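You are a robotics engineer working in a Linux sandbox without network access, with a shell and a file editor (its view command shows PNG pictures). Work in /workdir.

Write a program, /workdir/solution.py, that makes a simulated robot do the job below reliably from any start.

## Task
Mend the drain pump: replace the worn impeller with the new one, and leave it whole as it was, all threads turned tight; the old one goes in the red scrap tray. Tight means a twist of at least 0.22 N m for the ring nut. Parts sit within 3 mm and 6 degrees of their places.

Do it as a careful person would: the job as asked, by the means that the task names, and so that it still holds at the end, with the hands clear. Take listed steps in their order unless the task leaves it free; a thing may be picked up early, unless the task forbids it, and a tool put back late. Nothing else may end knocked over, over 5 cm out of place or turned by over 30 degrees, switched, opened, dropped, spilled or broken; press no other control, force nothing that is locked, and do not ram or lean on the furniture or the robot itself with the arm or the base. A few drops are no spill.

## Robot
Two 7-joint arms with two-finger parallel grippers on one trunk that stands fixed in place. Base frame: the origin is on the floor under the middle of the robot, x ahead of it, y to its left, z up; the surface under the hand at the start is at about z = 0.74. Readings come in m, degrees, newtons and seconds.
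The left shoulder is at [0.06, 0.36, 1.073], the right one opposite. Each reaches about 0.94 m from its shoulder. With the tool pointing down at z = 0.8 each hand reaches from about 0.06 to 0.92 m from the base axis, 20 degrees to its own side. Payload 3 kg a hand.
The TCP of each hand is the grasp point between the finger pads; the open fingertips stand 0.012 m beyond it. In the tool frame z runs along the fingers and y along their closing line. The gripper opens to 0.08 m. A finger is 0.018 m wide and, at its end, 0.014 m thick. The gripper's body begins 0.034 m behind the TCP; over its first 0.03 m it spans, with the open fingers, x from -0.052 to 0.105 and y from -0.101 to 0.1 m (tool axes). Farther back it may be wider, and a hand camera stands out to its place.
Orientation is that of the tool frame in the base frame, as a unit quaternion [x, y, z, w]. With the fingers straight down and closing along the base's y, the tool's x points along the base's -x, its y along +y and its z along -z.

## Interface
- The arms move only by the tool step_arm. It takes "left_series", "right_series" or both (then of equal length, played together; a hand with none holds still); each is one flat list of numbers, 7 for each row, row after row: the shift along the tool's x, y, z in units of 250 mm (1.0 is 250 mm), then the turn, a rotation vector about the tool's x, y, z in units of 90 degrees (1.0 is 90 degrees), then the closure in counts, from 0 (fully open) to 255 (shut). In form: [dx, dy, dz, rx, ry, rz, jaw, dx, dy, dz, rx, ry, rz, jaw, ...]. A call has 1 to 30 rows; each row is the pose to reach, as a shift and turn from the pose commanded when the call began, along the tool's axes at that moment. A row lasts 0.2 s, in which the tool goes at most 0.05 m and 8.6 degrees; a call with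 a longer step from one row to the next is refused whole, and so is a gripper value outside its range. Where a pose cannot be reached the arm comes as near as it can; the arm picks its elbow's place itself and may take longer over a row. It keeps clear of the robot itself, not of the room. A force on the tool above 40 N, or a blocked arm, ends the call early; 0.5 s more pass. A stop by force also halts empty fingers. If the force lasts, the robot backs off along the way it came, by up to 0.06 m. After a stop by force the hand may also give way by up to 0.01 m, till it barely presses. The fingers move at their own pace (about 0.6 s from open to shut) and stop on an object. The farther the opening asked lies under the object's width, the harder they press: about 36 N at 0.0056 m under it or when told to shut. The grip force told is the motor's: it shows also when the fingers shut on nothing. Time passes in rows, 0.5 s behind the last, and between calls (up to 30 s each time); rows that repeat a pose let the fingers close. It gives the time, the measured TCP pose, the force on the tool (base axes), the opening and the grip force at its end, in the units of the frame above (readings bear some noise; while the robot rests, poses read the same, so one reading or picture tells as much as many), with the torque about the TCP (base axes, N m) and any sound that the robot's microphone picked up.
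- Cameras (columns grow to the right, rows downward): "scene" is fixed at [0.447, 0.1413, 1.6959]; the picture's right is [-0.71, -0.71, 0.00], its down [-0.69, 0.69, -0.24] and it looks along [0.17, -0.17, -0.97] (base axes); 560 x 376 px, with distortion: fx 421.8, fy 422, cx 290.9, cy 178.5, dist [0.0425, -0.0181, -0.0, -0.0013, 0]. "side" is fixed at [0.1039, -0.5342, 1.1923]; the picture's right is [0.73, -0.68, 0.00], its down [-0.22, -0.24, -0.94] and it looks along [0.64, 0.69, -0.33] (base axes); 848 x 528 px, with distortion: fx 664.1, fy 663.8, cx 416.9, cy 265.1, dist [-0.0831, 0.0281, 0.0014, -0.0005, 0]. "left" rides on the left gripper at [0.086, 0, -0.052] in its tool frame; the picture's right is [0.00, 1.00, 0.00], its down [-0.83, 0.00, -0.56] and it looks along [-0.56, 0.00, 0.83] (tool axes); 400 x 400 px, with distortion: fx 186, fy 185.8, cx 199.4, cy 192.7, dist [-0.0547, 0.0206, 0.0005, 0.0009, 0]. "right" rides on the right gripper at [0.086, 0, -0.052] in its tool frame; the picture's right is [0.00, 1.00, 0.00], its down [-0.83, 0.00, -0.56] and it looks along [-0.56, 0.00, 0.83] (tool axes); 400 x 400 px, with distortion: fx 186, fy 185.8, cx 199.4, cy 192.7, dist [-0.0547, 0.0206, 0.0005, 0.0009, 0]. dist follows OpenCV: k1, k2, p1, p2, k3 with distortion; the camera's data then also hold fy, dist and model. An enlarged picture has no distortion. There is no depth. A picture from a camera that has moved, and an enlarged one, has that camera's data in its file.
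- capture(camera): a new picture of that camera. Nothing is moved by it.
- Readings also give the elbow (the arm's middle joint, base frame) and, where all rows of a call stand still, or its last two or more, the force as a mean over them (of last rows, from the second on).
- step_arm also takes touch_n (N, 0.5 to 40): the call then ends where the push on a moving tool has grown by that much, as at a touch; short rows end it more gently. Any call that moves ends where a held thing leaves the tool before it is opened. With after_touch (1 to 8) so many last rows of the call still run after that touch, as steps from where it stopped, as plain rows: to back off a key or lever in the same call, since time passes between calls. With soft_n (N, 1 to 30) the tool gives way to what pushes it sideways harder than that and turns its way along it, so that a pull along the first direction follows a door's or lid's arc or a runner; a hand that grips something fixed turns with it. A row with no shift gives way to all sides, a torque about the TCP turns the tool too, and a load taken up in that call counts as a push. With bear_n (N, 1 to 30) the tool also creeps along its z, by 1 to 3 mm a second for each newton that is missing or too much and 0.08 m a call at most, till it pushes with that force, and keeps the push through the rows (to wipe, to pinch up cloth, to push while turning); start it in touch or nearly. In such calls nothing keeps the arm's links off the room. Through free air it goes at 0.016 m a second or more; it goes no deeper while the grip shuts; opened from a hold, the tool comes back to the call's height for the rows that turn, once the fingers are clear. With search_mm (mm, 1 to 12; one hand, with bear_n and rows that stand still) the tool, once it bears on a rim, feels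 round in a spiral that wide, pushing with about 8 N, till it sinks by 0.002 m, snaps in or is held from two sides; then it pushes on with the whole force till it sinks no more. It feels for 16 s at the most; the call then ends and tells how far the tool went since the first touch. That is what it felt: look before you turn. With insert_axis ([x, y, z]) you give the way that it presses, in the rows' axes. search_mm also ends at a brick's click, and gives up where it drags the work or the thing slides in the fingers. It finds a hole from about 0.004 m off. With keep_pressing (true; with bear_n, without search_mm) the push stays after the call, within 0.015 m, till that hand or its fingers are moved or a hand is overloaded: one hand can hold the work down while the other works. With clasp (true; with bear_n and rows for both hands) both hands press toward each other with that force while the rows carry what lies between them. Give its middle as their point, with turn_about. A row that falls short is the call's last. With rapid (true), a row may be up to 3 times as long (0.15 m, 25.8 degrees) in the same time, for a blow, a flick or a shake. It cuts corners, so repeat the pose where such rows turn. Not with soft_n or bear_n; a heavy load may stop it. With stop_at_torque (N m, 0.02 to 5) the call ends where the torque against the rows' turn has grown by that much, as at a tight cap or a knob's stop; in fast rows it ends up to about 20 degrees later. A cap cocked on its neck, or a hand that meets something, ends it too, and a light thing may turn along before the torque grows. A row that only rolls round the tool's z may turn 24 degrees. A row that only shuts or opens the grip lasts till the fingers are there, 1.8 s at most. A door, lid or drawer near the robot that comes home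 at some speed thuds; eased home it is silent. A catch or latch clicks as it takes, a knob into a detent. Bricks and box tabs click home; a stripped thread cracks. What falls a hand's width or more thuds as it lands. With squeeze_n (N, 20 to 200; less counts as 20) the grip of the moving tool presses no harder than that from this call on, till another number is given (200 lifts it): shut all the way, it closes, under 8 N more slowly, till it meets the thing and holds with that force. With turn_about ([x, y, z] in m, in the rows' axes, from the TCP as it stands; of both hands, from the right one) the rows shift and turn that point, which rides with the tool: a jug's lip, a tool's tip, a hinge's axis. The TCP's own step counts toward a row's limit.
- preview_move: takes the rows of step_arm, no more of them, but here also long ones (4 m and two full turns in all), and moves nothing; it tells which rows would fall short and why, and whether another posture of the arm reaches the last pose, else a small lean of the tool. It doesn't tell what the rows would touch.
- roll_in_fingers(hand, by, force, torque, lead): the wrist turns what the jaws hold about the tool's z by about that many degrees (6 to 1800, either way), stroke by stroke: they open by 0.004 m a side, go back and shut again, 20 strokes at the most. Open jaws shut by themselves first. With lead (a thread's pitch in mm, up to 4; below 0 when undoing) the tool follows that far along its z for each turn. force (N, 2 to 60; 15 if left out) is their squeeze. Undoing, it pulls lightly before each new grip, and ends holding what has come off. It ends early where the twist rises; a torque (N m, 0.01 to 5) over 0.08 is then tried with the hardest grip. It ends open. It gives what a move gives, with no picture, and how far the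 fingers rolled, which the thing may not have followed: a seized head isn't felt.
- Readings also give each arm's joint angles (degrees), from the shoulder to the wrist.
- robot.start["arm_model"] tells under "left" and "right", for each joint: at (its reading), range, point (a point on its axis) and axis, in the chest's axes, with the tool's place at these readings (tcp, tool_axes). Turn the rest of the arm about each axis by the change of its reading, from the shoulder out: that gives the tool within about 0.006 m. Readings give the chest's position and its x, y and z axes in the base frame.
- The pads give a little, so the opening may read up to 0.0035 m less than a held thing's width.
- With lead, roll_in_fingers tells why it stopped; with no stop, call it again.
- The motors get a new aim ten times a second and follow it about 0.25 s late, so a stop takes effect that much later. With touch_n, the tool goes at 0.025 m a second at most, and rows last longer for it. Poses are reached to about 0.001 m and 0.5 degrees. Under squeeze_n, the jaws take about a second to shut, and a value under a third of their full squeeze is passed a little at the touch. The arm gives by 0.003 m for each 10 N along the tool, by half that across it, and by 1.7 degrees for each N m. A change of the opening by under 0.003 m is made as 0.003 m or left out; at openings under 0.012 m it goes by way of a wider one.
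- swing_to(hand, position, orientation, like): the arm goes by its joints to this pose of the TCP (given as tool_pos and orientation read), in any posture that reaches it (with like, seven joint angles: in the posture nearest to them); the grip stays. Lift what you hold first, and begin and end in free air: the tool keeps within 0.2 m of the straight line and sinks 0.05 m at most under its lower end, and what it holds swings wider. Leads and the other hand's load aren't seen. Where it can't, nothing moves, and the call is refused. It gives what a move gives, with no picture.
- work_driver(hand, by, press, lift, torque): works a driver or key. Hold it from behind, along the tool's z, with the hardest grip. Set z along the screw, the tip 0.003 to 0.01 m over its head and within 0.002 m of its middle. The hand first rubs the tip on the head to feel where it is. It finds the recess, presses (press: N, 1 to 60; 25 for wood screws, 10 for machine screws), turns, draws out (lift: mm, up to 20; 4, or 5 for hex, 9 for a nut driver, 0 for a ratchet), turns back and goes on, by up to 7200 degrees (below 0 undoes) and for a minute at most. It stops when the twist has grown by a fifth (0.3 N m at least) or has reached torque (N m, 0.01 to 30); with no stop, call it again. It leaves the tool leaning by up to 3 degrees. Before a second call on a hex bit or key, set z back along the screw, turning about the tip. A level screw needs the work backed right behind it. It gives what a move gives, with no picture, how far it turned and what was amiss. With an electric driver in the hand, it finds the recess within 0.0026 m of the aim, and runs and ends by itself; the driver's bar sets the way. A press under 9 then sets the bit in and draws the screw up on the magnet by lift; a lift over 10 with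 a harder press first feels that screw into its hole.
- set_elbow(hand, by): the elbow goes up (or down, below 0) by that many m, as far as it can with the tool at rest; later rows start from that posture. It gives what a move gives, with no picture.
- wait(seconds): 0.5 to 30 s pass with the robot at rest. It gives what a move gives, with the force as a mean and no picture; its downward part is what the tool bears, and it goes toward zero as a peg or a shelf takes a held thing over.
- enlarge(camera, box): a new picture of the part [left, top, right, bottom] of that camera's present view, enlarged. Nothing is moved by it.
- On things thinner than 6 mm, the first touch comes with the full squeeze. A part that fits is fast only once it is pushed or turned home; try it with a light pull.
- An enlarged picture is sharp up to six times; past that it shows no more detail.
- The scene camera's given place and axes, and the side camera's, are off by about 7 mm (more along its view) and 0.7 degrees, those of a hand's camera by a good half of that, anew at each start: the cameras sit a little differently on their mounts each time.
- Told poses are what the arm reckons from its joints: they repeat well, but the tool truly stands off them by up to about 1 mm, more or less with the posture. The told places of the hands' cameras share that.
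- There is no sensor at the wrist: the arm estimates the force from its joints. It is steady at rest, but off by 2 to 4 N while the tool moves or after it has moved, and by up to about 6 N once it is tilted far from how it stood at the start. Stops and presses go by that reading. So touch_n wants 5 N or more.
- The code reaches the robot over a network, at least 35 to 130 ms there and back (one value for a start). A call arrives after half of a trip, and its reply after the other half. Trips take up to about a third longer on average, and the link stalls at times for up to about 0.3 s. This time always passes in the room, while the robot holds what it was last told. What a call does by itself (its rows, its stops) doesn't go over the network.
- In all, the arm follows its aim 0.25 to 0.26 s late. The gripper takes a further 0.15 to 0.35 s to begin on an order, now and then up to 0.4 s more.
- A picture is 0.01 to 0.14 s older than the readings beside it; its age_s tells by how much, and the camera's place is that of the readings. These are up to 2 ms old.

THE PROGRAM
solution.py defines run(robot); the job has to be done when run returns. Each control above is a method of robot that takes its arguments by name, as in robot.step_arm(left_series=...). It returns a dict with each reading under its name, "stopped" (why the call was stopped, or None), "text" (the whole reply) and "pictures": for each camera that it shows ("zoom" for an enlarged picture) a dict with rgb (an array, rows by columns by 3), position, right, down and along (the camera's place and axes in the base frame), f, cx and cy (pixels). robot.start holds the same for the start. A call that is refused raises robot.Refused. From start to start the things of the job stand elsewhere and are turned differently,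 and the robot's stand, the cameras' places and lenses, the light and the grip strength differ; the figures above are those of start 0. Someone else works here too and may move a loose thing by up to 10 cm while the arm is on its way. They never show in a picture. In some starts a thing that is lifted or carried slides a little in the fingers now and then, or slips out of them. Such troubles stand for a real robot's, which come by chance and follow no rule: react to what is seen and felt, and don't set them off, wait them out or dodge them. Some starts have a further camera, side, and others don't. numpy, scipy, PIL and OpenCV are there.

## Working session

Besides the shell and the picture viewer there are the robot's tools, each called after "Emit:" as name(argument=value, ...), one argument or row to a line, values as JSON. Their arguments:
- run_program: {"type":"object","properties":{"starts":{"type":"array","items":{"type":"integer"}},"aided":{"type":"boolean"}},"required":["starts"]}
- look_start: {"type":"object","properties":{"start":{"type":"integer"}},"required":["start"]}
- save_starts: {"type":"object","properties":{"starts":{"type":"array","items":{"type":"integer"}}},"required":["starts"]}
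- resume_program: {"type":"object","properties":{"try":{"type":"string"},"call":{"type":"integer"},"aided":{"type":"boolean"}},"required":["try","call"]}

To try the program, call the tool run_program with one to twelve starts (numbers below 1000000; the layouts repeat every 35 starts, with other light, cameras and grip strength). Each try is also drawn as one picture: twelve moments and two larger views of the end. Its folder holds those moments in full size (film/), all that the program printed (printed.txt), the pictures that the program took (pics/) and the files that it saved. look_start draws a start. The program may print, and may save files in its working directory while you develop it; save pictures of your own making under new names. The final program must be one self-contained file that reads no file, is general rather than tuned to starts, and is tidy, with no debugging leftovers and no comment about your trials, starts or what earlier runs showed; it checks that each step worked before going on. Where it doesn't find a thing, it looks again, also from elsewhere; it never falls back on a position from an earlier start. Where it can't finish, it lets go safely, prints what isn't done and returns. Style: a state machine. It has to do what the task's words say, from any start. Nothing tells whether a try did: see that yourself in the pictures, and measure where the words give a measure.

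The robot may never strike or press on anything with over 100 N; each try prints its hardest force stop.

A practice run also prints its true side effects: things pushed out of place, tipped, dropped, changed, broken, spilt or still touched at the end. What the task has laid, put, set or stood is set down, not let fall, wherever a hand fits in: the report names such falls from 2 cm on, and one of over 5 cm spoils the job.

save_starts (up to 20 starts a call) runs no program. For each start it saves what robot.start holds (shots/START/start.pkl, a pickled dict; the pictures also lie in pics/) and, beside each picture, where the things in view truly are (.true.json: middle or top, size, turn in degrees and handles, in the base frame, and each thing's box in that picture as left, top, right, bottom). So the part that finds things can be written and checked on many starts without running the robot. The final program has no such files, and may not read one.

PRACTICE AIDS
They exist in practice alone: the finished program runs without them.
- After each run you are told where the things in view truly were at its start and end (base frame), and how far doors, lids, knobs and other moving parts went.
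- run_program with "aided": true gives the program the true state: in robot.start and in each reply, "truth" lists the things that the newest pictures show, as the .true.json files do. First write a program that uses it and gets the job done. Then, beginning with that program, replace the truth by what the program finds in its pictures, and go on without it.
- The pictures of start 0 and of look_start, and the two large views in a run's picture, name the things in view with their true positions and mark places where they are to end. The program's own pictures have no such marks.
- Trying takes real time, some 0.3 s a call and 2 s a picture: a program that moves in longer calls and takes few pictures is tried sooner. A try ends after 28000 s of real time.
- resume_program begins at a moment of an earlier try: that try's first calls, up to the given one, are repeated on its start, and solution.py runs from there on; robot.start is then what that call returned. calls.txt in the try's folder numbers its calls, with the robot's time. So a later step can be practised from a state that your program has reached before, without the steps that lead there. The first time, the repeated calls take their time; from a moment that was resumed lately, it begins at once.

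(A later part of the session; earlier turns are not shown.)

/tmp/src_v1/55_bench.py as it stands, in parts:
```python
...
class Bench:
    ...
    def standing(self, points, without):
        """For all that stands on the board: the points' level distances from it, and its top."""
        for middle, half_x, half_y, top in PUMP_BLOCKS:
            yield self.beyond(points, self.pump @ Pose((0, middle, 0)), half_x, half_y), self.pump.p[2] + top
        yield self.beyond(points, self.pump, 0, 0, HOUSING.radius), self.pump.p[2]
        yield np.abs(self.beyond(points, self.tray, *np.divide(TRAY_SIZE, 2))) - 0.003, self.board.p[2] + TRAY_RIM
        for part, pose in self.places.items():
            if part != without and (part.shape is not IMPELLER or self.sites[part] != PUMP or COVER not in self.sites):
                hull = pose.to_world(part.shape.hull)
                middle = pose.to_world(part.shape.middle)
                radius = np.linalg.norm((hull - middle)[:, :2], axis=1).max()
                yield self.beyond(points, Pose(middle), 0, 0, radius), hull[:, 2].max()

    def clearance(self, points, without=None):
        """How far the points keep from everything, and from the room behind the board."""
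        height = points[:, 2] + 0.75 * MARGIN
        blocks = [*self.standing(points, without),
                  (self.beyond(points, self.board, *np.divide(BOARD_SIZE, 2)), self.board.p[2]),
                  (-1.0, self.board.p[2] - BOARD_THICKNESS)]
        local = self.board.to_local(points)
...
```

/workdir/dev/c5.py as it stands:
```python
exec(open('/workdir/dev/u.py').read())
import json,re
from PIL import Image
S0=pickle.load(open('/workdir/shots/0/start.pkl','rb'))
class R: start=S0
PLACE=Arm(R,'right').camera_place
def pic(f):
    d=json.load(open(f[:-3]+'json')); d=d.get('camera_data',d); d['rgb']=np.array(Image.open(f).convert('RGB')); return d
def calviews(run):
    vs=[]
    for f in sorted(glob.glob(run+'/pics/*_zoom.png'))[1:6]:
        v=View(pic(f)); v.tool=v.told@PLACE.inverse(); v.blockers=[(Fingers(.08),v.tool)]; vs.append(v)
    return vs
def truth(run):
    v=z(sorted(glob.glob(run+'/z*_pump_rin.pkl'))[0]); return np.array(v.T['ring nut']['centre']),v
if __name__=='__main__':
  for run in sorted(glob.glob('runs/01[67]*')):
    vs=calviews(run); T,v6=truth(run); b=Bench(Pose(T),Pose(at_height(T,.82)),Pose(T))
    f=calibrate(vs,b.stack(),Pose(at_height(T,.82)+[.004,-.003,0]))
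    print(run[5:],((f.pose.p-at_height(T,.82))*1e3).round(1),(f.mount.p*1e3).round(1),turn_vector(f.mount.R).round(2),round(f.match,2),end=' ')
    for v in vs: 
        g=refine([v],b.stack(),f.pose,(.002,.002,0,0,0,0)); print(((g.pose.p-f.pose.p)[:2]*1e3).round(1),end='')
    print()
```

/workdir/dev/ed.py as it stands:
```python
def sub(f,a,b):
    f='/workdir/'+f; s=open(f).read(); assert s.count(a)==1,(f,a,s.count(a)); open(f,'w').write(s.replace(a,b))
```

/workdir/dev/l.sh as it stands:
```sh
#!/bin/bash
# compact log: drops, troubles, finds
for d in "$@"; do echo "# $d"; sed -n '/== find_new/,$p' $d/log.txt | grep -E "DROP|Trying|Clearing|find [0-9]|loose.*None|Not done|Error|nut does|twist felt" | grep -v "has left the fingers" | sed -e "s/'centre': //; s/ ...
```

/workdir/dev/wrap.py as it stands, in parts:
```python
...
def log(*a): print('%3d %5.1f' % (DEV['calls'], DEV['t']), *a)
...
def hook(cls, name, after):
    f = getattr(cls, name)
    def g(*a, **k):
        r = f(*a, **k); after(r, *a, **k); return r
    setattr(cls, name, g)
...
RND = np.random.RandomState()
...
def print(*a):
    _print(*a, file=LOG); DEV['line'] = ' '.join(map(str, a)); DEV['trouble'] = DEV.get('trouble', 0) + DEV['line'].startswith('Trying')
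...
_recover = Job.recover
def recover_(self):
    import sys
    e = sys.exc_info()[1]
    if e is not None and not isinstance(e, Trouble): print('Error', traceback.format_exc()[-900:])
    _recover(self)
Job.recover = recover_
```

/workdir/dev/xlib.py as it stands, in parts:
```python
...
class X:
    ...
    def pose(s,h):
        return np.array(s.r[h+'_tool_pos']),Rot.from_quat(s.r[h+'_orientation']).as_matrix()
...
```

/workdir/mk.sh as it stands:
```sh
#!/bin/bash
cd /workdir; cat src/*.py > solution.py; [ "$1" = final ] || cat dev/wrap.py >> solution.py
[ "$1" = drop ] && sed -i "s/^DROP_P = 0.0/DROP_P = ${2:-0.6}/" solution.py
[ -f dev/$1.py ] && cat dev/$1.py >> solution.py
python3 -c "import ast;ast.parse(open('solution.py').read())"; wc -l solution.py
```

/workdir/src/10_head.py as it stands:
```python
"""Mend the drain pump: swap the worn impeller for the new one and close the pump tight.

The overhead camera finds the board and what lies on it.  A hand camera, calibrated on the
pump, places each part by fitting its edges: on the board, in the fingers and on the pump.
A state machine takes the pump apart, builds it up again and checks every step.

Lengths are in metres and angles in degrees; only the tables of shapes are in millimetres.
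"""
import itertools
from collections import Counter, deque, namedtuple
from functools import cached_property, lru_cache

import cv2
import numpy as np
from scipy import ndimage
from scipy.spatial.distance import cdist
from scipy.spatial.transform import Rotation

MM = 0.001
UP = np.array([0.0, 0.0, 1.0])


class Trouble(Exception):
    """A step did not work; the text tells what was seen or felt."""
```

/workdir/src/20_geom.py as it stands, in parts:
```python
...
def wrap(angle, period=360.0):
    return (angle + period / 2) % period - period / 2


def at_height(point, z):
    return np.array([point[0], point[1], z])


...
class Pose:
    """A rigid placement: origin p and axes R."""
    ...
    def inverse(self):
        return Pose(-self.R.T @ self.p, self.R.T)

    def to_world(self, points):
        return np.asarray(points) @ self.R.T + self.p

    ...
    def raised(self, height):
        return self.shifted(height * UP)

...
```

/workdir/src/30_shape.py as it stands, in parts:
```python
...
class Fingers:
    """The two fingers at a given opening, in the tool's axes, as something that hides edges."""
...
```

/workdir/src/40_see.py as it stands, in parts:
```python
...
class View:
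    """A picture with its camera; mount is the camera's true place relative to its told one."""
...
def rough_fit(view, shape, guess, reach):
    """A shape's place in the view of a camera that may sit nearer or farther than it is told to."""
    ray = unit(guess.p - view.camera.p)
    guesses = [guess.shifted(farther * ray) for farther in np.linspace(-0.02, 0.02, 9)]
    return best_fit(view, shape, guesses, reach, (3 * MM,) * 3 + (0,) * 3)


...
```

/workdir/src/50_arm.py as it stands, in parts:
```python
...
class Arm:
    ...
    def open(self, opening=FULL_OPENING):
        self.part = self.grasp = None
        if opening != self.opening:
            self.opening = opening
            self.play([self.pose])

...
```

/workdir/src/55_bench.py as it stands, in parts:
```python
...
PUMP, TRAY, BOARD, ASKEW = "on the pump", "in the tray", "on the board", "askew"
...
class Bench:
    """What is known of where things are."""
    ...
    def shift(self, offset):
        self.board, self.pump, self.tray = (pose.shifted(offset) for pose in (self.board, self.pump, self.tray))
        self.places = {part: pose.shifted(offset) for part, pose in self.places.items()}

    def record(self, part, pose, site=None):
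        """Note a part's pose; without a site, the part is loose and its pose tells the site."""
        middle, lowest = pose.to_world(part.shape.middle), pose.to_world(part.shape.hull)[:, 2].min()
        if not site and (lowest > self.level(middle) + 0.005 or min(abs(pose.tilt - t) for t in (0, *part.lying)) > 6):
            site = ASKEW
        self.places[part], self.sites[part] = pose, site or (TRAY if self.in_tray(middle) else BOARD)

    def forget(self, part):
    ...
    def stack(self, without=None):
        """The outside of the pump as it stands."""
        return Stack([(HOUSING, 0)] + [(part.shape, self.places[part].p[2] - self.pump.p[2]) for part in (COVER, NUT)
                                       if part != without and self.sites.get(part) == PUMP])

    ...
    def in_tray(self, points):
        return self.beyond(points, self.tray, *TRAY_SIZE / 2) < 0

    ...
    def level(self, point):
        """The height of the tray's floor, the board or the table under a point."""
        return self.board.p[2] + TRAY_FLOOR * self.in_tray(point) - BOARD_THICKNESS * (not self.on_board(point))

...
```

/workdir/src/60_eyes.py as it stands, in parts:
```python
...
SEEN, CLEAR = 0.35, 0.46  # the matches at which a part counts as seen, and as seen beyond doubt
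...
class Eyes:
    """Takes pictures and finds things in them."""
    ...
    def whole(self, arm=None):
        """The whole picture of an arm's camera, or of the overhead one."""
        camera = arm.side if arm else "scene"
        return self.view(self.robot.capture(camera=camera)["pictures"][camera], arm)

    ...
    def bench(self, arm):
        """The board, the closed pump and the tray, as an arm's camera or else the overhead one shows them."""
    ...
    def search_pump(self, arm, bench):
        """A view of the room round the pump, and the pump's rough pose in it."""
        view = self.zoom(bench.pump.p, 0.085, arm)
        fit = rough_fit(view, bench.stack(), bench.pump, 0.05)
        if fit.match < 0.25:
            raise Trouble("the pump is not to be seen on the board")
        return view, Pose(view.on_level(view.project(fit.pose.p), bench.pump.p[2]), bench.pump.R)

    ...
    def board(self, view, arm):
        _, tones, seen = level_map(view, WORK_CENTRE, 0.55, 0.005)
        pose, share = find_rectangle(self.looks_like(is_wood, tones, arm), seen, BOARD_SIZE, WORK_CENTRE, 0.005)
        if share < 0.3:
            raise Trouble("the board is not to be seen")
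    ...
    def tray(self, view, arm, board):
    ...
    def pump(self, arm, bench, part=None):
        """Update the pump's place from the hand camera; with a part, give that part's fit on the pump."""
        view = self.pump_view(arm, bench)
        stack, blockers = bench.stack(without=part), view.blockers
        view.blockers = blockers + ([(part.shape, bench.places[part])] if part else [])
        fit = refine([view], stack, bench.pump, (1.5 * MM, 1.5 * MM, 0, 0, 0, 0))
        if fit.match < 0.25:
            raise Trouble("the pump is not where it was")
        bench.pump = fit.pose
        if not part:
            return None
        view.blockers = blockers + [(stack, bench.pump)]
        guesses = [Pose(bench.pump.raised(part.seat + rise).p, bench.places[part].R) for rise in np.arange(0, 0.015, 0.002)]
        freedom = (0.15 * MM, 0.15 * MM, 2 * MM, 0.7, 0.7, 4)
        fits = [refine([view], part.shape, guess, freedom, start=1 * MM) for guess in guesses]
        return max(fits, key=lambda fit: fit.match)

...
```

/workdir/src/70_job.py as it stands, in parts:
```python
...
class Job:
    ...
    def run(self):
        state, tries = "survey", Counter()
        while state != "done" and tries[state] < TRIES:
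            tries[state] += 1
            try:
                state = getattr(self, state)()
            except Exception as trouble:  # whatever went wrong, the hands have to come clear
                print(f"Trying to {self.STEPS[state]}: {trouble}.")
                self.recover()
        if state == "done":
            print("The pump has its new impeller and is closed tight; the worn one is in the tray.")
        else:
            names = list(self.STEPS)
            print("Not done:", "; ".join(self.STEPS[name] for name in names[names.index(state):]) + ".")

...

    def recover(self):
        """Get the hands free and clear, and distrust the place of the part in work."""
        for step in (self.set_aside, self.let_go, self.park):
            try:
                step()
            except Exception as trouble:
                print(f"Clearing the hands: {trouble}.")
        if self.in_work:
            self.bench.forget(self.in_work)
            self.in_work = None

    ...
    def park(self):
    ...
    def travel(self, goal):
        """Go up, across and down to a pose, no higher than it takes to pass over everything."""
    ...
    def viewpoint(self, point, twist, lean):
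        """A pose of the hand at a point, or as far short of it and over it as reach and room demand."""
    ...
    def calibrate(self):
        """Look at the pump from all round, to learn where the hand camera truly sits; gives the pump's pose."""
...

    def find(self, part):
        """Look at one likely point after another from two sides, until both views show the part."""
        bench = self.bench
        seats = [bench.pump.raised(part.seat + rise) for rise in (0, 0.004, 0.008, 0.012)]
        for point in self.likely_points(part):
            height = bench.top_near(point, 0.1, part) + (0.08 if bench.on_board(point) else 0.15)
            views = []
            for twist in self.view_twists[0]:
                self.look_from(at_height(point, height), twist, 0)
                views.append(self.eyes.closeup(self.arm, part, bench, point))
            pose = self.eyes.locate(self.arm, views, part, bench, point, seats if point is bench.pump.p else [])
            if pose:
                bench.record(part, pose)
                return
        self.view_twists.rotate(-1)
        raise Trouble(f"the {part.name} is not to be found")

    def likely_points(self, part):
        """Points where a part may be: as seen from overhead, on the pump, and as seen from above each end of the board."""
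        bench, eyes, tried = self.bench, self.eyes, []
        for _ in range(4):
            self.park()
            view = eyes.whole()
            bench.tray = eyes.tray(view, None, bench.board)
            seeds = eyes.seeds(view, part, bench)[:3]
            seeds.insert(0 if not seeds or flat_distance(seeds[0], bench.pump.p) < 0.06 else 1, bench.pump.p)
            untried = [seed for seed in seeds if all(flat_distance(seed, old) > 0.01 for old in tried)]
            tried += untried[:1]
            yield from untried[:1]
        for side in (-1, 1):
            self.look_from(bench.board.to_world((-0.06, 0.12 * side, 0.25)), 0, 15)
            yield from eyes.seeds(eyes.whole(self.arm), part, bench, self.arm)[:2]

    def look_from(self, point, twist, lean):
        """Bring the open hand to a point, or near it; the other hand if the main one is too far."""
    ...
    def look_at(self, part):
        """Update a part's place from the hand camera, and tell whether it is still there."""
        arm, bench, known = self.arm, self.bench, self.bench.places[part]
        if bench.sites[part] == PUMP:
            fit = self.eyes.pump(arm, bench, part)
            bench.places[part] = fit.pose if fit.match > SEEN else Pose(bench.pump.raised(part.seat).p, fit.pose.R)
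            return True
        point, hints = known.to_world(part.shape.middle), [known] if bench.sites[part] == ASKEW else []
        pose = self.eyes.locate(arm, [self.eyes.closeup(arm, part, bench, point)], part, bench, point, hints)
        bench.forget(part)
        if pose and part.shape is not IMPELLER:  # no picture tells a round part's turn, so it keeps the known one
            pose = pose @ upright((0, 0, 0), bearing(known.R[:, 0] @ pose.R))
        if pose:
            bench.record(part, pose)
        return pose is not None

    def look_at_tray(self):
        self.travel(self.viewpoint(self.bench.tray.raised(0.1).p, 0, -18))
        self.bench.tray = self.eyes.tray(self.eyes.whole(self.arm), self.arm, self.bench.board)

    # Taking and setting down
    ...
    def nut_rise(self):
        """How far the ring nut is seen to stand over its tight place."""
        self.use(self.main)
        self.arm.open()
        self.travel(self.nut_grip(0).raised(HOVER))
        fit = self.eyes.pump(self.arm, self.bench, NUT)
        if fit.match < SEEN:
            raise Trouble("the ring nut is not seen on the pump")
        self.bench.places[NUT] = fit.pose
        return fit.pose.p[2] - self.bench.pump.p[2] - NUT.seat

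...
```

```bash
cd /workdir && sed -n '/== lift_cover/,$p' runs/030_start2157/log.txt | cut -c1-210 | head -60
```

```text
143 251.7 == lift_cover -> scrap_worn
147 266.1 pump 16 [755.2 -51.  819.6] worn impeller rise 0.5 err [0.3 0.  0.1] yaw 0/-90 tilt 0.1/0 m 0.56 0.54 0.54 0.54
150 271.1 feel left 0.5 F [0.4, 0.4, -0.2]
153 274.0 grip right worn impeller w 13.0 F 24 [755.6 -50.5 835.9] twist 76 tilt 0
157 278.5 tray [-0.4 -1.2] 0
159 284.0 DROP at [768.1 157.1 842.8]
Trying to put the worn impeller in the tray: the worn impeller has left the fingers.
164 292.4 tray [-0.4  1.8] 0
164 292.4 seeds 17 [[807.0, 200.0], [770.0, -57.0], [745.0, 105.0], [792.0, 103.0], [737.0, 150.0]] true {'centre': [0.802, 0.205, 0.772], 'tilt': 122}
182 313.0 calib left [754.2 -50.5 821.3] [-2.9  1.8  5.1] [ 0.3  0.2 -0.2] 0.55
188 325.2 find 19 worn impeller at [807.1 200.3 765.6] err [ 0.4 -0.2  0.8] yaw -99/81 tilt 121.9/122 0.58 0.60 
Trying to put the worn impeller in the tray: no hand can take the worn impeller where it lies.
192 334.8 tray [-0.4  1.8] 0
192 334.8 seeds 20 [[807.0, 200.0], [770.0, -57.0], [742.0, 105.0], [802.0, 105.0]] true {'centre': [0.802, 0.205, 0.772], 'tilt': 122}
198 343.0 find 22 worn impeller at [807.1 200.3 765.6] err [0.1 0.  1.1] yaw -99/81 tilt 121.7/122 0.59 0.57 
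Trying to put the worn impeller in the tray: no hand can take the worn impeller where it lies.
202 352.4 tray [-0.4  1.8] 0
202 352.4 seeds 23 [[810.0, 200.0], [770.0, -57.0], [742.0, 105.0], [800.0, 105.0], [737.0, 150.0]] true {'centre': [0.802, 0.205, 0.772], 'tilt': 122}
208 360.5 find 25 worn impeller at [809.6 200.3 765.6] err [0.2 0.  1. ] yaw -100/81 tilt 121.8/122 0.62 0.58 
Trying to put the worn impeller in the tray: no hand can take the worn impeller where it lies.
212 369.8 tray [-0.4  1.8] 0
212 369.8 seeds 26 [[810.0, 200.0], [770.0, -57.0], [745.0, 105.0]] true {'centre': [0.802, 0.205, 0.772], 'tilt': 122}
218 378.2 find 28 worn impeller at [809.6 200.3 765.6] err [ 0.3 -0.   0.9] yaw -98/81 tilt 121.6/122 0.60 0.58 
Trying to put the worn impeller in the tray: no hand can take the worn impeller where it lies.
222 388.9 tray [-0.4  1.8] 0
222 388.9 seeds 29 [[810.0, 200.0], [770.0, -57.0], [745.0, 105.0], [797.0, 105.0]] true {'centre': [0.802, 0.205, 0.772], 'tilt': 122}
228 396.9 find 31 worn impeller at [809.6 200.3 765.6] err [ 0.1 -0.1  0.9] yaw -100/81 tilt 121.8/122 0.61 0.59 
Trying to put the worn impeller in the tray: no hand can take the worn impeller where it lies.
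232 406.4 tray [-0.4  1.8] 0
232 406.4 seeds 32 [[807.0, 200.0], [770.0, -57.0], [745.0, 105.0], [802.0, 105.0]] true {'centre': [0.802, 0.205, 0.772], 'tilt': 122}
238 414.5 find 34 worn impeller at [807.1 200.3 765.6] err [0.1 0.  1.2] yaw -99/81 tilt 121.9/122 0.60 0.59 
Trying to put the worn impeller in the tray: no hand can take the worn impeller where it lies.
242 423.8 tray [-0.4  1.8] 0
242 423.8 seeds 35 [[807.0, 200.0], [770.0, -57.0], [742.0, 105.0], [800.0, 105.0]] true {'centre': [0.802, 0.205, 0.772], 'tilt': 122}
248 431.7 find 37 worn impeller at [807.1 200.3 765.6] err [ 0.3 -0.1  0.9] yaw -98/81 tilt 122.0/122 0.60 0.59 
Trying to put the worn impeller in the tray: no hand can take the worn impeller where it lies.
Not done: put the worn impeller in the tray; fit the new impeller; put the cover back; put the ring nut back; turn the ring nut tight; check the finished work.
```

```bash
cd /workdir && cat > /tmp/e.py <<'E'
exec(open('/workdir/dev/ed.py').read())
sub('src/55_bench.py','''        middle, lowest = pose.to_world(part.shape.middle), pose.to_world(part.shape.hull)[:, 2].min()
        if not site and (lowest > self.level(middle) + 0.005 or min(abs(pose.tilt - t) for t in (0, *part.lying)) > 6):
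            site = ASKEW
        self.places[part], self.sites[part] = pose, site or (TRAY if self.in_tray(middle) else BOARD)
''','''        middle = pose.to_world(part.shape.middle)
        if not site and self.in_tray(middle) and middle[2] < self.tray.p[2] - 0.005:
            site = TRAY
        self.places[part], self.sites[part] = pose, site or (ASKEW if self.askew(part, pose) else BOARD)

    def askew(self, part, pose):
        """Whether a part in this pose lies on something, or leans against it."""
        height = pose.to_world(part.shape.hull)[:, 2].min() - self.level(pose.to_world(part.shape.middle))
        return height > 0.005 or min(abs(pose.tilt - tilt) for tilt in (0, *part.lying)) > 6
''')
sub('src/70_job.py','[known] if bench.sites[part] == ASKEW else []','[known] if bench.askew(part, known) else []')
E
python3 /tmp/e.py; dev/l.sh runs/030_start{1062,2161,2167,2144,2151,2164,2138} | grep -v "twist felt" | cut -c1-130
```

```text
# runs/030_start1062
108 235.4 DROP at [ 690.9 -222.5 825.6]
120 252.4 find 9 ring nut at [ 692.9 -227.9 766.4] err [-1.2 -0.9 -0.8] tilt 0.0/0 0.64 0.76 
132 270.8 DROP at [636.6 -27.3 880.7]
143 287.8 find 13 cover at [507.9 -75.4 766.4] err [-1.6 -1.2 -0.2] tilt 0.0/0 0.57 0.52 
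158 314.6 DROP at [719.5 113.1 842.9]
170 333.5 find 17 worn impeller at [720.4 109.6 766.4] err [-0.7 -0.8 -0.9] tilt 0.0/0 0.58 0.58 
187 357.2 DROP at [ 704.4 -101. 879.2]
199 374.8 find 23 new impeller at [ 703.2 -101.8 820.4] err [-0.7 -1.2 -0.4] tilt 0.1/0 0.51 0.65 
240 434.1 DROP at [ 704.7 -100.8 881.6]
252 452.1 find 33 cover at [ 703.4 -101.5 820.4] err [-1.2 -1. -1. ] tilt 0.5/0 0.53 0.67 
# runs/030_start2161
121 225.4 DROP at [802.9 -49.3 880.7]
133 243.7 find 8 ring nut at [803. -49.4 819.7] err [-0.7 0.4 0.2] tilt 0.3/0 0.67 0.74 
165 290.9 DROP at [716. -91.1 878.1]
177 308.2 find 15 cover at [ 641.7 -103.2 765.7] err [-1.3 0.6 0.2] tilt 0.0/0 0.67 0.60 
241 411.9 DROP at [802.5 -50.7 867.9]
253 430.6 find 24 new impeller at [803.6 -49.9 819.7] err [-1.4 -0.3 0.6] tilt 0.4/0 0.55 0.58 
317 522.2 DROP at [802.7 -50.2 875.8]
329 540.1 find 38 ring nut at [803.8 -49.9 819.7] err [-1.4 0.2 0.2] tilt 0.2/0 0.67 0.74 
# runs/030_start2167
 87 183.6 DROP at [ 729.8 -215.3 794.1]
 99 200.2 find 8 ring nut at [ 723.1 -204.7 765.2] err [1.2 0.8 0.7] tilt 0.0/0 0.68 0.77 
133 253.5 DROP at [777.2 84.2 884.8]
145 271.6 find 15 worn impeller at [806.6 -99.1 819.2] None None 
154 314.8 find 18 worn impeller at [793.1 20.3 765.2] err [1.3 0.7 1.4] tilt 0.0/0 0.52 0.61 
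244 456.4 DROP at [804.7 -99.4 881. ]
255 472.7 find 31 cover at [805. -99.4 819.2] err [0.4 0.6 0.7] tilt 0.0/0 0.54 0.72 
296 526.6 DROP at [806.1 -99. 881.1]
308 544.4 find 41 ring nut at [805.3 -99.2 819.2] err [0.3 0.2 1.3] tilt 0.3/0 0.65 0.74 
# runs/030_start2144
108 211.0 DROP at [617.9 -48.7 880.3]
120 228.7 find 11 cover at [501.7 -60.8 767.2] err [-0.5 0.3 0.9] tilt 0.0/0 0.71 0.70 
187 323.4 DROP at [703.1 52.1 918.7]
199 340.8 find 26 cover at [703.4 50.4 821.2] err [0. 0. 0.7] tilt 0.1/0 0.67 0.71 
227 380.2 loose 31 ring nut at [617.4 151.5 762.9] None None 
236 393.8 find 34 ring nut at [624.2 81.7 767.2] err [-1.1 0.2 1.2] tilt 0.0/0 0.61 0.60 
# runs/030_start2151
103 215.5 DROP at [614.2 -47.9 854.2]
115 233.7 find 9 ring nut at [619.3 -37.2 765.9] err [ 1.1 0.2 -0.3] tilt 0.0/0 0.72 0.76 
148 281.5 DROP at [725.8 259.5 884.8]
160 297.3 find 16 worn impeller at [699.3 267.8 765.9] err [ 0.2 -0.1 -0.1] tilt 0.0/0 0.58 0.62 
210 370.1 loose 21 cover at [614.4 152.3 773.7] None None 
220 384.2 find 24 cover at [676.8 150.3 765.9] err [1. 0.8 0.4] tilt 0.0/0 0.67 0.61 
257 435.1 DROP at [706.5 49.8 892.4]
269 453.3 find 32 ring nut at [706.3 49.7 819.9] err [0. 0.5 0.8] tilt 1.1/0 0.61 0.66 
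# runs/030_start2164
 86 196.5 DROP at [ 707.3 -148.3 882. ]
 98 213.4 find 8 ring nut at [753.9 -99.5 819.9] err [-0.2 0.3 -0.4] tilt 56.1/56 0.53 0.45 
133 274.0 DROP at [ 766.3 -220.1 795.7]
Trying to take off the cover: the cover met something on its way down.
164 321.2 DROP at [759.4 1.7 879.4]
176 338.2 find 20 worn impeller at [753.7 -99.5 819.9] err [-0. 0.3 0.3] tilt 0.3/0 0.47 0.60 
215 412.9 DROP at [682.4 4.1 808.8]
227 430.4 find 28 new impeller at [678.8 -1.7 765.9] err [-0.8 0.3 0.9] tilt 0.0/0 0.59 0.60 
295 541.9 DROP at [ 754.4 -100.6 874.5]
307 558.8 find 42 ring nut at [754.7 -99.5 819.9] err [-0.3 0.4 0.5] tilt 0.7/0 0.53 0.66 
# runs/030_start2138
103 217.2 DROP at [689. -73.1 882.7]
115 233.9 find 9 ring nut at [ 684. -135.6 765.6] err [-1.6 0.1 0. ] tilt 180.0/180 0.72 0.75 
132 257.0 DROP at [ 666.7 -248. 801.4]
Trying to take off the cover: the cover met something on its way down.
213 367.1 DROP at [ 754.6 -149.8 896.2]
225 383.9 find 27 cover at [ 734. -260.6 765.6] err [-0.5 0.9 -2.2] tilt 108.7/110 0.56 0.49 
283 509.4 DROP at [ 670.3 -129.4 789.5]
295 526.5 find 39 ring nut at [ 684. -135.6 765.6] err [-1.5 0.1 0.3] tilt 180.0/180 0.70 0.73 
```

```bash
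cd /workdir && cat > /tmp/e.py <<'E'
exec(open('/workdir/dev/ed.py').read())
sub('src/10_head.py','''the text tells what was seen or felt."""
''','''the text tells what was seen or felt."""


class PumpMissed(Trouble):
    """The pump does not show where it was."""
''')
sub('src/10_head.py','from functools import','from contextlib import suppress\nfrom functools import')
sub('src/10_head.py','cached_property, lru_cache','cached_property, lru_cache')
sub('src/60_eyes.py','raise Trouble("the pump is not where it was")','raise PumpMissed("the pump is not where it was")')
sub('src/70_job.py','                self.recover()\n','                self.recover(trouble)\n')
sub('src/70_job.py','''    def recover(self):
        """Get the hands free and clear, and distrust the place of the part in work."""
        for step in (self.set_aside, self.let_go, self.park):
            try:
                step()
            except Exception as trouble:
                print(f"Clearing the hands: {trouble}.")
        if self.in_work:
''','''    # Recovery

    def recover(self, trouble):
        """Get the hands free and clear, and distrust the place of what was in work."""
        steps = [self.set_aside, self.let_go, self.park]
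        if isinstance(trouble, PumpMissed):
            steps += [self.find_pump, self.park]
        for step in steps:
            try:
                step()
            except Exception as further:
                print(f"Recovering: {further}.")
        if self.in_work:
''')
sub('src/70_job.py','''    def find(self, part):
''','''    def find_pump(self):
        """Look again for the board from overhead, and for the pump on it from all round."""
        bench = self.bench
        offset = self.eyes.board(self.eyes.whole(), None).p - bench.board.p
        if np.linalg.norm(offset) > 0.02:
            bench.shift(offset)
        bench.shift(self.calibrate().p - bench.pump.p)

    def find(self, part):
''')
sub('src/70_job.py','''            bench.tray = eyes.tray(view, None, bench.board)
''','''            with suppress(Trouble):
                bench.tray = eyes.tray(view, None, bench.board)
''')
sub('src/70_job.py','''        self.travel(self.viewpoint(self.bench.tray.raised(0.1).p, 0, -18))
        self.bench.tray = self.eyes.tray(self.eyes.whole(self.arm), self.arm, self.bench.board)
''','''        """Update the tray's place from the hand camera or, failing that, from overhead."""
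        bench, eyes = self.bench, self.eyes
        self.travel(self.viewpoint(bench.tray.raised(0.1).p, 0, -18))
        try:
            bench.tray = eyes.tray(eyes.whole(self.arm), self.arm, bench.board)
        except Trouble:
            self.park()
            bench.tray = eyes.tray(eyes.whole(), None, bench.board)
''')
sub('dev/wrap.py','def recover_(self):','def recover_(self, trouble):')
sub('dev/wrap.py','    _recover(self)','    _recover(self, trouble)')
E
python3 /tmp/e.py; cat > dev/fake.py <<'E'
# fake beliefs: the pump and all is believed 7 cm off before one step; the hand camera misses the tray
_F = dict(n=0)
def _shift(r, s):
    if _F['n'] == 0: _F['n'] = 1; s.bench.shift(np.array([-0.04, 0.06, 0]) * RND.choice([-1, 1])); log('FAKE shift')
hook(Job, ['undo_nut', 'lift_cover', 'find_new'][RND.randint(3)], _shift)
_tray = Eyes.tray
def tray_(self, view, arm, board):
    if arm: raise Trouble('fake')
    return _tray(self, view, arm, board)
Eyes.tray = tray_
E
./mk.sh fake
```

```text
1701 solution.py
```

Emit:
run_program(
  starts=[2170,2171,2172],
  aided=true,
)

```text
start 2170: the program ran to its end; ended at 1601 s after 551 calls; force stops 2, the hardest at 40 N; side effects: none; picture: runs/031_start2170/film.png
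truly, at the start (base frame, m): new impeller middle [0.61, -0.109, 0.77], turned 31.0 degrees; pump cover middle [0.655, 0.0, 0.834], turned -90.0 degrees; ring nut middle [0.655, 0.0, 0.819], turned -90.0 degrees; worn impeller middle [0.655, 0.0, 0.816], turned -90.0 degrees; pump scrap top [0.675, 0.215, 0.758], turned -90.0 degrees; red scrap tray middle [0.675, 0.215, 0.769], turned -90.0 degrees; drain pump body middle [0.655, 0.007, 0.787], turned -90.0 degrees; drain pump board middle [0.655, 0.0, 0.751], turned -90.0 degrees
truly, at the end (base frame, m): new impeller middle [0.611, -0.109, 0.77], turned 31.0 degrees; pump cover middle [0.655, 0.0, 0.834], turned -90.0 degrees; ring nut middle [0.564, -0.1, 0.762], turned 171.0 degrees; worn impeller middle [0.655, 0.001, 0.816], turned -90.0 degrees; pump scrap top [0.675, 0.215, 0.758], turned -90.0 degrees
truly, parts that move: orange gun tape guide turns from 0 (shut) to 38 (open) degrees: -0.2 at the start, -0.2 to -0.2 on the way, -0.2 at the end
238 MB cpu 813 8 troubles; Not done: take off the cover; put the worn impeller in the t

start 2171: the program ran to its end; ended at 617 s after 360 calls; force stops 0; side effects: none; picture: runs/031_start2171/film.png
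truly, at the start (base frame, m): new impeller middle [0.831, 0.034, 0.77], turned 9.0 degrees; pump cover middle [0.755, 0.0, 0.834], turned -90.0 degrees; ring nut middle [0.755, 0.0, 0.819], turned -90.0 degrees; worn impeller middle [0.755, 0.0, 0.816], turned -90.0 degrees; pump scrap top [0.775, 0.215, 0.758], turned -90.0 degrees; red scrap tray middle [0.775, 0.215, 0.769], turned -90.0 degrees; drain pump body middle [0.755, 0.007, 0.787], turned -90.0 degrees; drain pump board middle [0.755, 0.0, 0.751], turned -90.0 degrees
truly, at the end (base frame, m): new impeller middle [0.755, 0.0, 0.816], turned -1.0 degrees; pump cover middle [0.755, 0.0, 0.834], turned -91.0 degrees; ring nut middle [0.755, 0.0, 0.819], turned 180.0 degrees; worn impeller middle [0.777, 0.211, 0.774], turned -76.0 degrees; pump scrap top [0.775, 0.215, 0.758], turned -90.0 degrees
truly, parts that move: first clear tape length turns from 0 (shut) to 140 (open) degrees: 0 at the start, 0 to 0 on the way, 0 at the end; second clear tape length turns from 0 (shut) to 140 (open) degrees: 0 at the start, 0 to 0 on the way, 0 at the end
171 MB cpu 44 1 troubles; The pump has its new impeller and is closed tight; the worn

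start 2172: the program ran to its end; ended at 590 s after 337 calls; force stops 0; side effects: none; picture: runs/031_start2172/film.png
truly, at the start (base frame, m): new impeller middle [0.731, -0.314, 0.77], turned -34.0 degrees; pump cover middle [0.755, -0.1, 0.834], turned -90.0 degrees; ring nut middle [0.755, -0.1, 0.819], turned -90.0 degrees; worn impeller middle [0.755, -0.1, 0.816], turned -90.0 degrees; pump scrap top [0.775, 0.115, 0.758], turned -90.0 degrees; red scrap tray middle [0.775, 0.115, 0.769], turned -90.0 degrees; drain pump body middle [0.755, -0.093, 0.787], turned -90.0 degrees; drain pump board middle [0.755, -0.1, 0.751], turned -90.0 degrees
truly, at the end (base frame, m): new impeller middle [0.754, -0.1, 0.816], turned -1.0 degrees; pump cover middle [0.755, -0.1, 0.834], turned -86.0 degrees; ring nut middle [0.755, -0.1, 0.819], turned 141.0 degrees; worn impeller middle [0.755, 0.11, 0.774], turned 180.0 degrees; pump scrap top [0.775, 0.115, 0.758], turned -90.0 degrees
truly, parts that move: first clear tape length turns from 0 (shut) to 140 (open) degrees: -0 at the start, -0 to -0 on the way, -0 at the end; orange gun brake knob turns from 0 (shut) to 180 (open) degrees: 0 at the start, 0 to 0 on the way, 0 at the end; orange gun hub turns from 0 (shut) to 360 (open) degrees: -0 at the start, -0 to -0 on the way, -0 at the end; orange gun tape guide turns from 0 (shut) to 38 (open) degrees: -0.2 at the start, -0.2 to -0.2 on the way, -0.2 at the end; orange gun roller turns from 0 (shut) to 360 (open) degrees: -0 at the start, -0 to -0 on the way, -0 at the end; orange gun wiper turns from -20 (shut) to 50 (open) degrees: 0 at the start, 0 to 0 on the way, 0 at the end
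174 MB cpu 35 1 troubles; The pump has its new impeller and is closed tight; the worn
```

```bash
cd /workdir && sed -n '/FAKE/,$p' runs/031_start2170/log.txt | cut -c1-190 | head -24; for s in 2171 2172; do grep -A5 FAKE runs/031_start$s/log.txt | cut -c1-150; done
```

```text
105 247.2 FAKE shift
Trying to take off the cover: no hand can take the cover where it lies.
109 278.4 tray [-3.9  1.5] 0
109 278.4 seeds 11 [[664.0, -19.0], [714.0, 331.0], [664.0, 328.0], [502.0, 26.0], [499.0, 93.0]] true {'centre': [0.655, 0.0, 0.834], 'tilt': 0}
115 286.8 find 13 cover at [664.1 -19.5 765.8] None None 
118 305.7 tray [-3.9  1.5] 0
118 305.7 seeds 14 [[664.0, -17.0], [669.0, 331.0], [712.0, 331.0], [502.0, 23.0], [499.0, 93.0]] true {'centre': [0.655, 0.0, 0.834], 'tilt': 0}
123 313.9 find 16 cover at [615.3  60.9 819.8] None None 
126 334.1 tray [-3.9  1.5] 0
126 334.1 seeds 17 [[662.0, -17.0], [712.0, 331.0], [499.0, 93.0], [502.0, 43.0], [567.0, -89.0]] true {'centre': [0.655, 0.0, 0.834], 'tilt': 0}
132 341.4 find 19 cover at [711.6 330.5 765.8] None None 
135 354.8 tray [-3.9  1.5] 0
135 354.8 seeds 20 [[662.0, -19.0], [677.0, 331.0], [712.0, 331.0], [502.0, 28.0], [499.0, 93.0]] true {'centre': [0.655, 0.0, 0.834], 'tilt': 0}
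141 362.1 find 22 cover at [676.6 330.5 765.8] None None 
144 375.8 seeds 23 [[687.0, -9.0], [662.0, 148.0]] true {'centre': [0.655, 0.0, 0.834], 'tilt': 0}
150 381.6 find 25 cover at [686.6  -9.5 765.8] None None 
156 398.4 find 27 cover at [661.6 148.  765.8] None None 
159 416.5 seeds 28 [[712.0, -89.0], [514.0, -114.0], [622.0, -14.0], [564.0, -102.0]] true {'centre': [0.655, 0.0, 0.834], 'tilt': 0}
164 422.9 find 30 cover at [711.6 -89.5 765.8] None None 
170 436.8 find 32 cover at [ 514.1 -114.5  765.8] None None 
Trying to take off the cover: the cover is not to be found.
174 454.9 tray [-3.9  1.5] 0
174 454.9 seeds 33 [[662.0, -17.0], [712.0, 331.0], [499.0, 93.0], [502.0, 31.0], [572.0, -92.0]] true {'centre': [0.655, 0.0, 0.834], 'tilt': 0}
180 463.5 find 35 cover at [661.6 -17.  765.8] None None 
 50  74.6 FAKE shift
Trying to take off the ring nut: the pump is not where it was.
 77 113.2 calib right [754.9   0.3 819.9] [-3.3  3.1 -4.7] [-0.2  0.6  0.2] 0.59
 82 128.9 pump 4 [755.2   0.7 819.9] ring nut rise -0.2 err [0.2 0.7 0.5] yaw 0/-90 tilt 0.2/0 m 0.66 0.59 0.59 0.59
 85 135.7 feel left 0.3 F [-2.2, 0.6, -1.0]
 88 139.1 grip right ring nut w 58.3 F 21 [754.7   0.1 828. ] twist -85 tilt 0
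134 245.6 FAKE shift
Trying to put the worn impeller in the tray: the pump is not where it was.
161 284.2 calib right [ 753.8 -100.   820.8] [-2.4  5.3  7.6] [0.1 0.  0.1] 0.56
164 293.4 tray [ 1.2 -2.9] 0
164 293.4 seeds 12 [[742.0, -128.0], [772.0, -133.0], [762.0, -70.0], [805.0, 177.0], [755.0, 177.0]] true {'centre': [0.755, -0.1, 0.816], 'tilt': 0}
171 302.6 find 14 worn impeller at [ 753.8 -100.   820.8] err [-0.8 -0.2  0.7] yaw 0/-90 tilt 0.0/0 0.49 0.57 
```

```bash
cd /workdir && cat > /tmp/e.py <<'E'
exec(open('/workdir/dev/ed.py').read())
sub('src/70_job.py','''        """Look again for the board from overhead, and for the pump on it from all round."""''','''        """Look again for the board from overhead, and for the pump on it with the hand camera."""''')
sub('src/70_job.py','''        bench.shift(self.calibrate().p - bench.pump.p)
''','''        self.look_from(bench.pump.raised(0.12).p, 0, 0)
        bench.shift(self.eyes.search_pump(self.arm, bench)[1].p - bench.pump.p)
''')
sub('src/60_eyes.py','''        if fit.match < 0.25:
            raise Trouble("the pump is not to be seen on the board")''','''        if fit.match < SEEN:
            raise Trouble("the pump is not to be seen on the board")''')
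sub('dev/fake.py',"['undo_nut', 'lift_cover', 'find_new'][RND.randint(3)]","['lift_cover', 'find_new'][RND.randint(2)]")
sub('dev/fake.py',"[-0.04, 0.06, 0]","[-0.02, 0.03, 0]")
E
python3 /tmp/e.py; cat > dev/c10.py <<'E'
# match of search_pump (overhead and first hand view) over all stored runs
exec(open('/workdir/dev/c5.py').read().split('def calviews')[0])
from multiprocessing import Pool
def one(run):
    try:
        fs=sorted(glob.glob(run+'/pics/*_zoom.png')); T=np.array(z(sorted(glob.glob(run+'/z*seeds*'))[0]).T['ring nut']['centre']); P=at_height(T,.82)
    except Exception: return
    b=Bench(Pose(T),Pose(P),Pose(T)); v=View(pic(fs[0])); w=View(pic(fs[1])); w.blockers=[(Fingers(.08),w.told@PLACE.inverse())]
    return [rough_fit(u,b.stack(),Pose(P+[.01,-.01,0]),.05).match for u in (v,w)]
R=np.array([r for r in Pool(2).map(one,sorted(glob.glob('runs/02[3-9]*')+glob.glob('runs/03*'))) if r]); print(len(R),np.sort(R,0)[:5].T,R.mean(0))
E
OMP_NUM_THREADS=1 python3 dev/c10.py; ./mk.sh fake
```

```text
48 [[0.5142 0.5215 0.5289 0.542  0.5472]
 [0.4754 0.4911 0.5211 0.5305 0.5415]] [0.6007 0.597 ]
1702 solution.py
```

Emit:
run_program(
  starts=[2173,2174],
  aided=true,
)

```text
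start 2173: the program ran to its end; ended at 582 s after 341 calls; force stops 0; side effects: none; picture: runs/032_start2173/film.png
truly, at the start (base frame, m): new impeller middle [0.734, -0.3, 0.77], turned -56.0 degrees; pump cover middle [0.755, -0.15, 0.834], turned -90.0 degrees; ring nut middle [0.755, -0.15, 0.819], turned -90.0 degrees; worn impeller middle [0.755, -0.15, 0.816], turned -90.0 degrees; pump scrap top [0.775, 0.065, 0.758], turned -90.0 degrees; red scrap tray middle [0.775, 0.065, 0.769], turned -90.0 degrees; drain pump body middle [0.755, -0.143, 0.787], turned -90.0 degrees; drain pump board middle [0.755, -0.15, 0.751], turned -90.0 degrees
truly, at the end (base frame, m): new impeller middle [0.755, -0.15, 0.816], turned -91.0 degrees; pump cover middle [0.755, -0.15, 0.834], turned -91.0 degrees; ring nut middle [0.755, -0.15, 0.819], turned 152.0 degrees; worn impeller middle [0.771, 0.062, 0.774], turned -136.0 degrees; pump scrap top [0.775, 0.065, 0.758], turned -90.0 degrees
truly, parts that move: orange gun brake knob turns from 0 (shut) to 180 (open) degrees: 0 at the start, 0 to 0 on the way, 0 at the end; orange gun tape guide turns from 0 (shut) to 38 (open) degrees: -0.2 at the start, -0.2 to -0.2 on the way, -0.2 at the end; orange gun hub turns from 0 (shut) to 360 (open) degrees: -0 at the start, -0 to -0 on the way, -0 at the end; first clear tape length turns from 0 (shut) to 140 (open) degrees: -0 at the start, -0 to -0 on the way, -0 at the end; second clear tape length turns from 0 (shut) to 140 (open) degrees: 0 at the start, 0 to 0 on the way, 0 at the end; third clear tape length turns from 0 (shut) to 140 (open) degrees: 0 at the start, 0 to 0 on the way, 0 at the end
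163 MB cpu 35 2 troubles; The pump has its new impeller and is closed tight; the worn

start 2174: the program ran to its end; ended at 601 s after 355 calls; force stops 0; side effects: none; picture: runs/032_start2174/film.png
truly, at the start (base frame, m): new impeller middle [0.736, -0.274, 0.77], turned 16.0 degrees; pump cover middle [0.755, -0.1, 0.834], turned -90.0 degrees; ring nut middle [0.755, -0.1, 0.819], turned -90.0 degrees; worn impeller middle [0.755, -0.1, 0.816], turned -90.0 degrees; pump scrap top [0.775, 0.115, 0.758], turned -90.0 degrees; red scrap tray middle [0.775, 0.115, 0.769], turned -90.0 degrees; drain pump body middle [0.755, -0.093, 0.787], turned -90.0 degrees; drain pump board middle [0.755, -0.1, 0.751], turned -90.0 degrees
truly, at the end (base frame, m): new impeller middle [0.754, -0.1, 0.816], turned -1.0 degrees; pump cover middle [0.754, -0.1, 0.834], turned -87.0 degrees; ring nut middle [0.755, -0.1, 0.819], turned 142.0 degrees; worn impeller middle [0.76, 0.112, 0.774], turned 180.0 degrees; pump scrap top [0.775, 0.115, 0.758], turned -90.0 degrees
truly, parts that move: first clear tape length turns from 0 (shut) to 140 (open) degrees: -0 at the start, -0 to -0 on the way, -0 at the end; orange gun tape guide turns from 0 (shut) to 38 (open) degrees: -0.2 at the start, -0.2 to -0.2 on the way, -0.2 at the end; orange gun hub turns from 0 (shut) to 360 (open) degrees: -0 at the start, -0 to -0 on the way, -0 at the end; orange gun roller turns from 0 (shut) to 360 (open) degrees: -0 at the start, -0 to -0 on the way, -0 at the end; second clear tape length turns from 0 (shut) to 140 (open) degrees: 0 at the start, 0 to 0 on the way, 0 at the end
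162 MB cpu 44 2 troubles; The pump has its new impeller and is closed tight; the worn
```

```bash
cd /workdir && for s in 2173 2174; do grep -A12 FAKE runs/032_start$s/log.txt | cut -c1-150; grep Trying runs/032_start$s/log.txt; done
```

```text
 33  47.4 FAKE shift
Trying to take off the ring nut: the pump is not where it was.
 48  72.7 pump 4 [ 755.4 -149.9  820. ] ring nut rise -0.5 err [0.5 0.1 0.2] yaw 0/-90 tilt 0.5/0 m 0.58 0.55 0.55 0.55
 51  79.3 feel left 0.9 F [0.3, 0.8, -0.6]
 54  82.8 grip right ring nut w 57.8 F 40 [ 754.8 -149.6  827.6] twist -85 tilt 0
 74 133.8 pump 5 [ 755.5 -149.8  820. ] ring nut rise 4.0 err [ 0.6  0.2 -0.3] yaw 0/-130 tilt 0.5/0 m 0.62 0.53 0.53 0.53
 77 140.4 feel left 0.8 F [-0.1, 0.8, 0.3]
100 195.1 pump 6 [ 755.5 -149.4  820. ] ring nut rise 6.8 err [ 0.6  0.4 -0.5] yaw 0/-170 tilt 0.6/0 m 0.64 0.26 0.53 0.53
103 201.7 feel left 0.6 F [-0.1, 0.7, -0.9]
114 224.5 lifted False m 0.61 0.24
118 230.9 held 7 ring nut change [ 0.6 -0.5  0.7] [ 0.1  0.1 -0.4] err [ 1.1 -0.1  0.1] yaw -180/-180 tilt 0.3/0 m 0.57 0.58 0.54 0.52
121 236.6 feel left 1.2 F [-0.7, 0.6, 2.3]
125 239.5 loose 8 ring nut at [664.9 -52.8 761.2] err [ 1.3 -0.1 -0.4] yaw -0/180 tilt 0.0/0 0.59 
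Trying to take off the ring nut: the pump is not where it was.
Trying to fit the new impeller: the new impeller has left the fingers.
161 279.0 FAKE shift
Trying to put the worn impeller in the tray: the pump is not where it was.
177 307.5 tray [ 1.5 -3.9] 0
177 307.5 seeds 17 [[750.0, -141.0], [773.0, -91.0], [633.0, -436.0], [745.0, 159.0], [723.0, -443.0]] true {'centre': [0.754, -0.101, 0.816], 'tilt':
183 315.6 find 19 worn impeller at [ 754.3 -101.   820. ] err [ 0.1 -0.6  0.4] yaw -0/-90 tilt 0.2/0 0.40 0.56 
187 326.2 loose 20 worn impeller at [ 754.1 -101.6  816.4] err [ 0.1 -1.   1. ] yaw -0/-90 tilt 0.3/0 0.59 
190 330.8 feel left 0.6 F [-0.3, -1.0, 1.6]
193 333.6 grip right worn impeller w 12.8 F 23 [ 754.5 -101.6  837. ] twist 80 tilt 0
200 343.4 tray [ 1.5 -3.9] 0
203 349.6 held 21 worn impeller change [-1.2 -0.2  3.7] [-0.2  0.1  0.1] err [ 1.5 -0.4 -0.1] yaw -89/179 tilt 15.3/15 m 0.44 0.56 0.56 0.54
206 357.5 feel left 0.9 F [0.7, -0.6, 2.6]
210 360.4 loose 22 worn impeller at [758.1 111.9 777.4] err [ 0.3 -0.9 -0.2] yaw -90/180 tilt 0.5/0 0.49 
210 360.4 == scrap_worn -> fit_new
Trying to take off the cover: the cover has left the fingers.
Trying to put the worn impeller in the tray: the pump is not where it was.
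```

```bash
cd /workdir && ./mk.sh final && awk 'length>120{print FILENAME":"FNR": "length}' src/*.py; python3 -m pyflakes solution.py 2>&1 | head; python3 - <<'E'
import ast,re,collections
s=open('/workdir/solution.py').read(); t=ast.parse(s)
names=set()
for n in ast.walk(t):
    if isinstance(n,(ast.FunctionDef,ast.ClassDef)): names.add(n.name)
    if isinstance(n,ast.Name) and isinstance(n.ctx,ast.Store): names.add(n.id)
    if isinstance(n,ast.Attribute) and isinstance(n.ctx,ast.Store): names.add(n.attr)
    if isinstance(n,ast.alias): names.add(n.asname or n.name)
    if isinstance(n,ast.arg): names.add(n.arg)
print([n for n in names if len(re.findall(r'\b'+n+r'\b',s))<2])
print(re.findall(r'.*\n\n?\n?\n?# -----.*',s)[:0], [ (m.group(1).count('\n'),m.group(2)[-25:]) for m in re.finditer(r'(\n+)(# -----.*)',s)])
E
grep -n "lens\b" solution.py
```

```text
1595 solution.py
src/40_see.py:89: 121
src/40_see.py:215: 123
src/40_see.py:217: 122
src/50_arm.py:30: 122
src/50_arm.py:57: 123
src/50_arm.py:120: 122
src/55_bench.py:91: 121
src/55_bench.py:190: 122
src/60_eyes.py:134: 124
src/60_eyes.py:180: 125
src/60_eyes.py:214: 124
src/70_job.py:172: 122
src/70_job.py:239: 123
src/70_job.py:382: 122
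python3.13: No module named pyflakes
['__matmul__']
[] [(3, '---------------- geometry'), (3, '------------------ shapes'), (3, '--------------- the parts'), (3, 'pictures and edge fitting'), (3, '---------------- the arms'), (3, ' and grips that fit on it'), (3, '----------------- looking'), (3, '----------------- the job')]
597:        self.lens = robot.start["pictures"][side]
598:        self.camera_place = self.pose.inverse() @ View(self.lens).told
```

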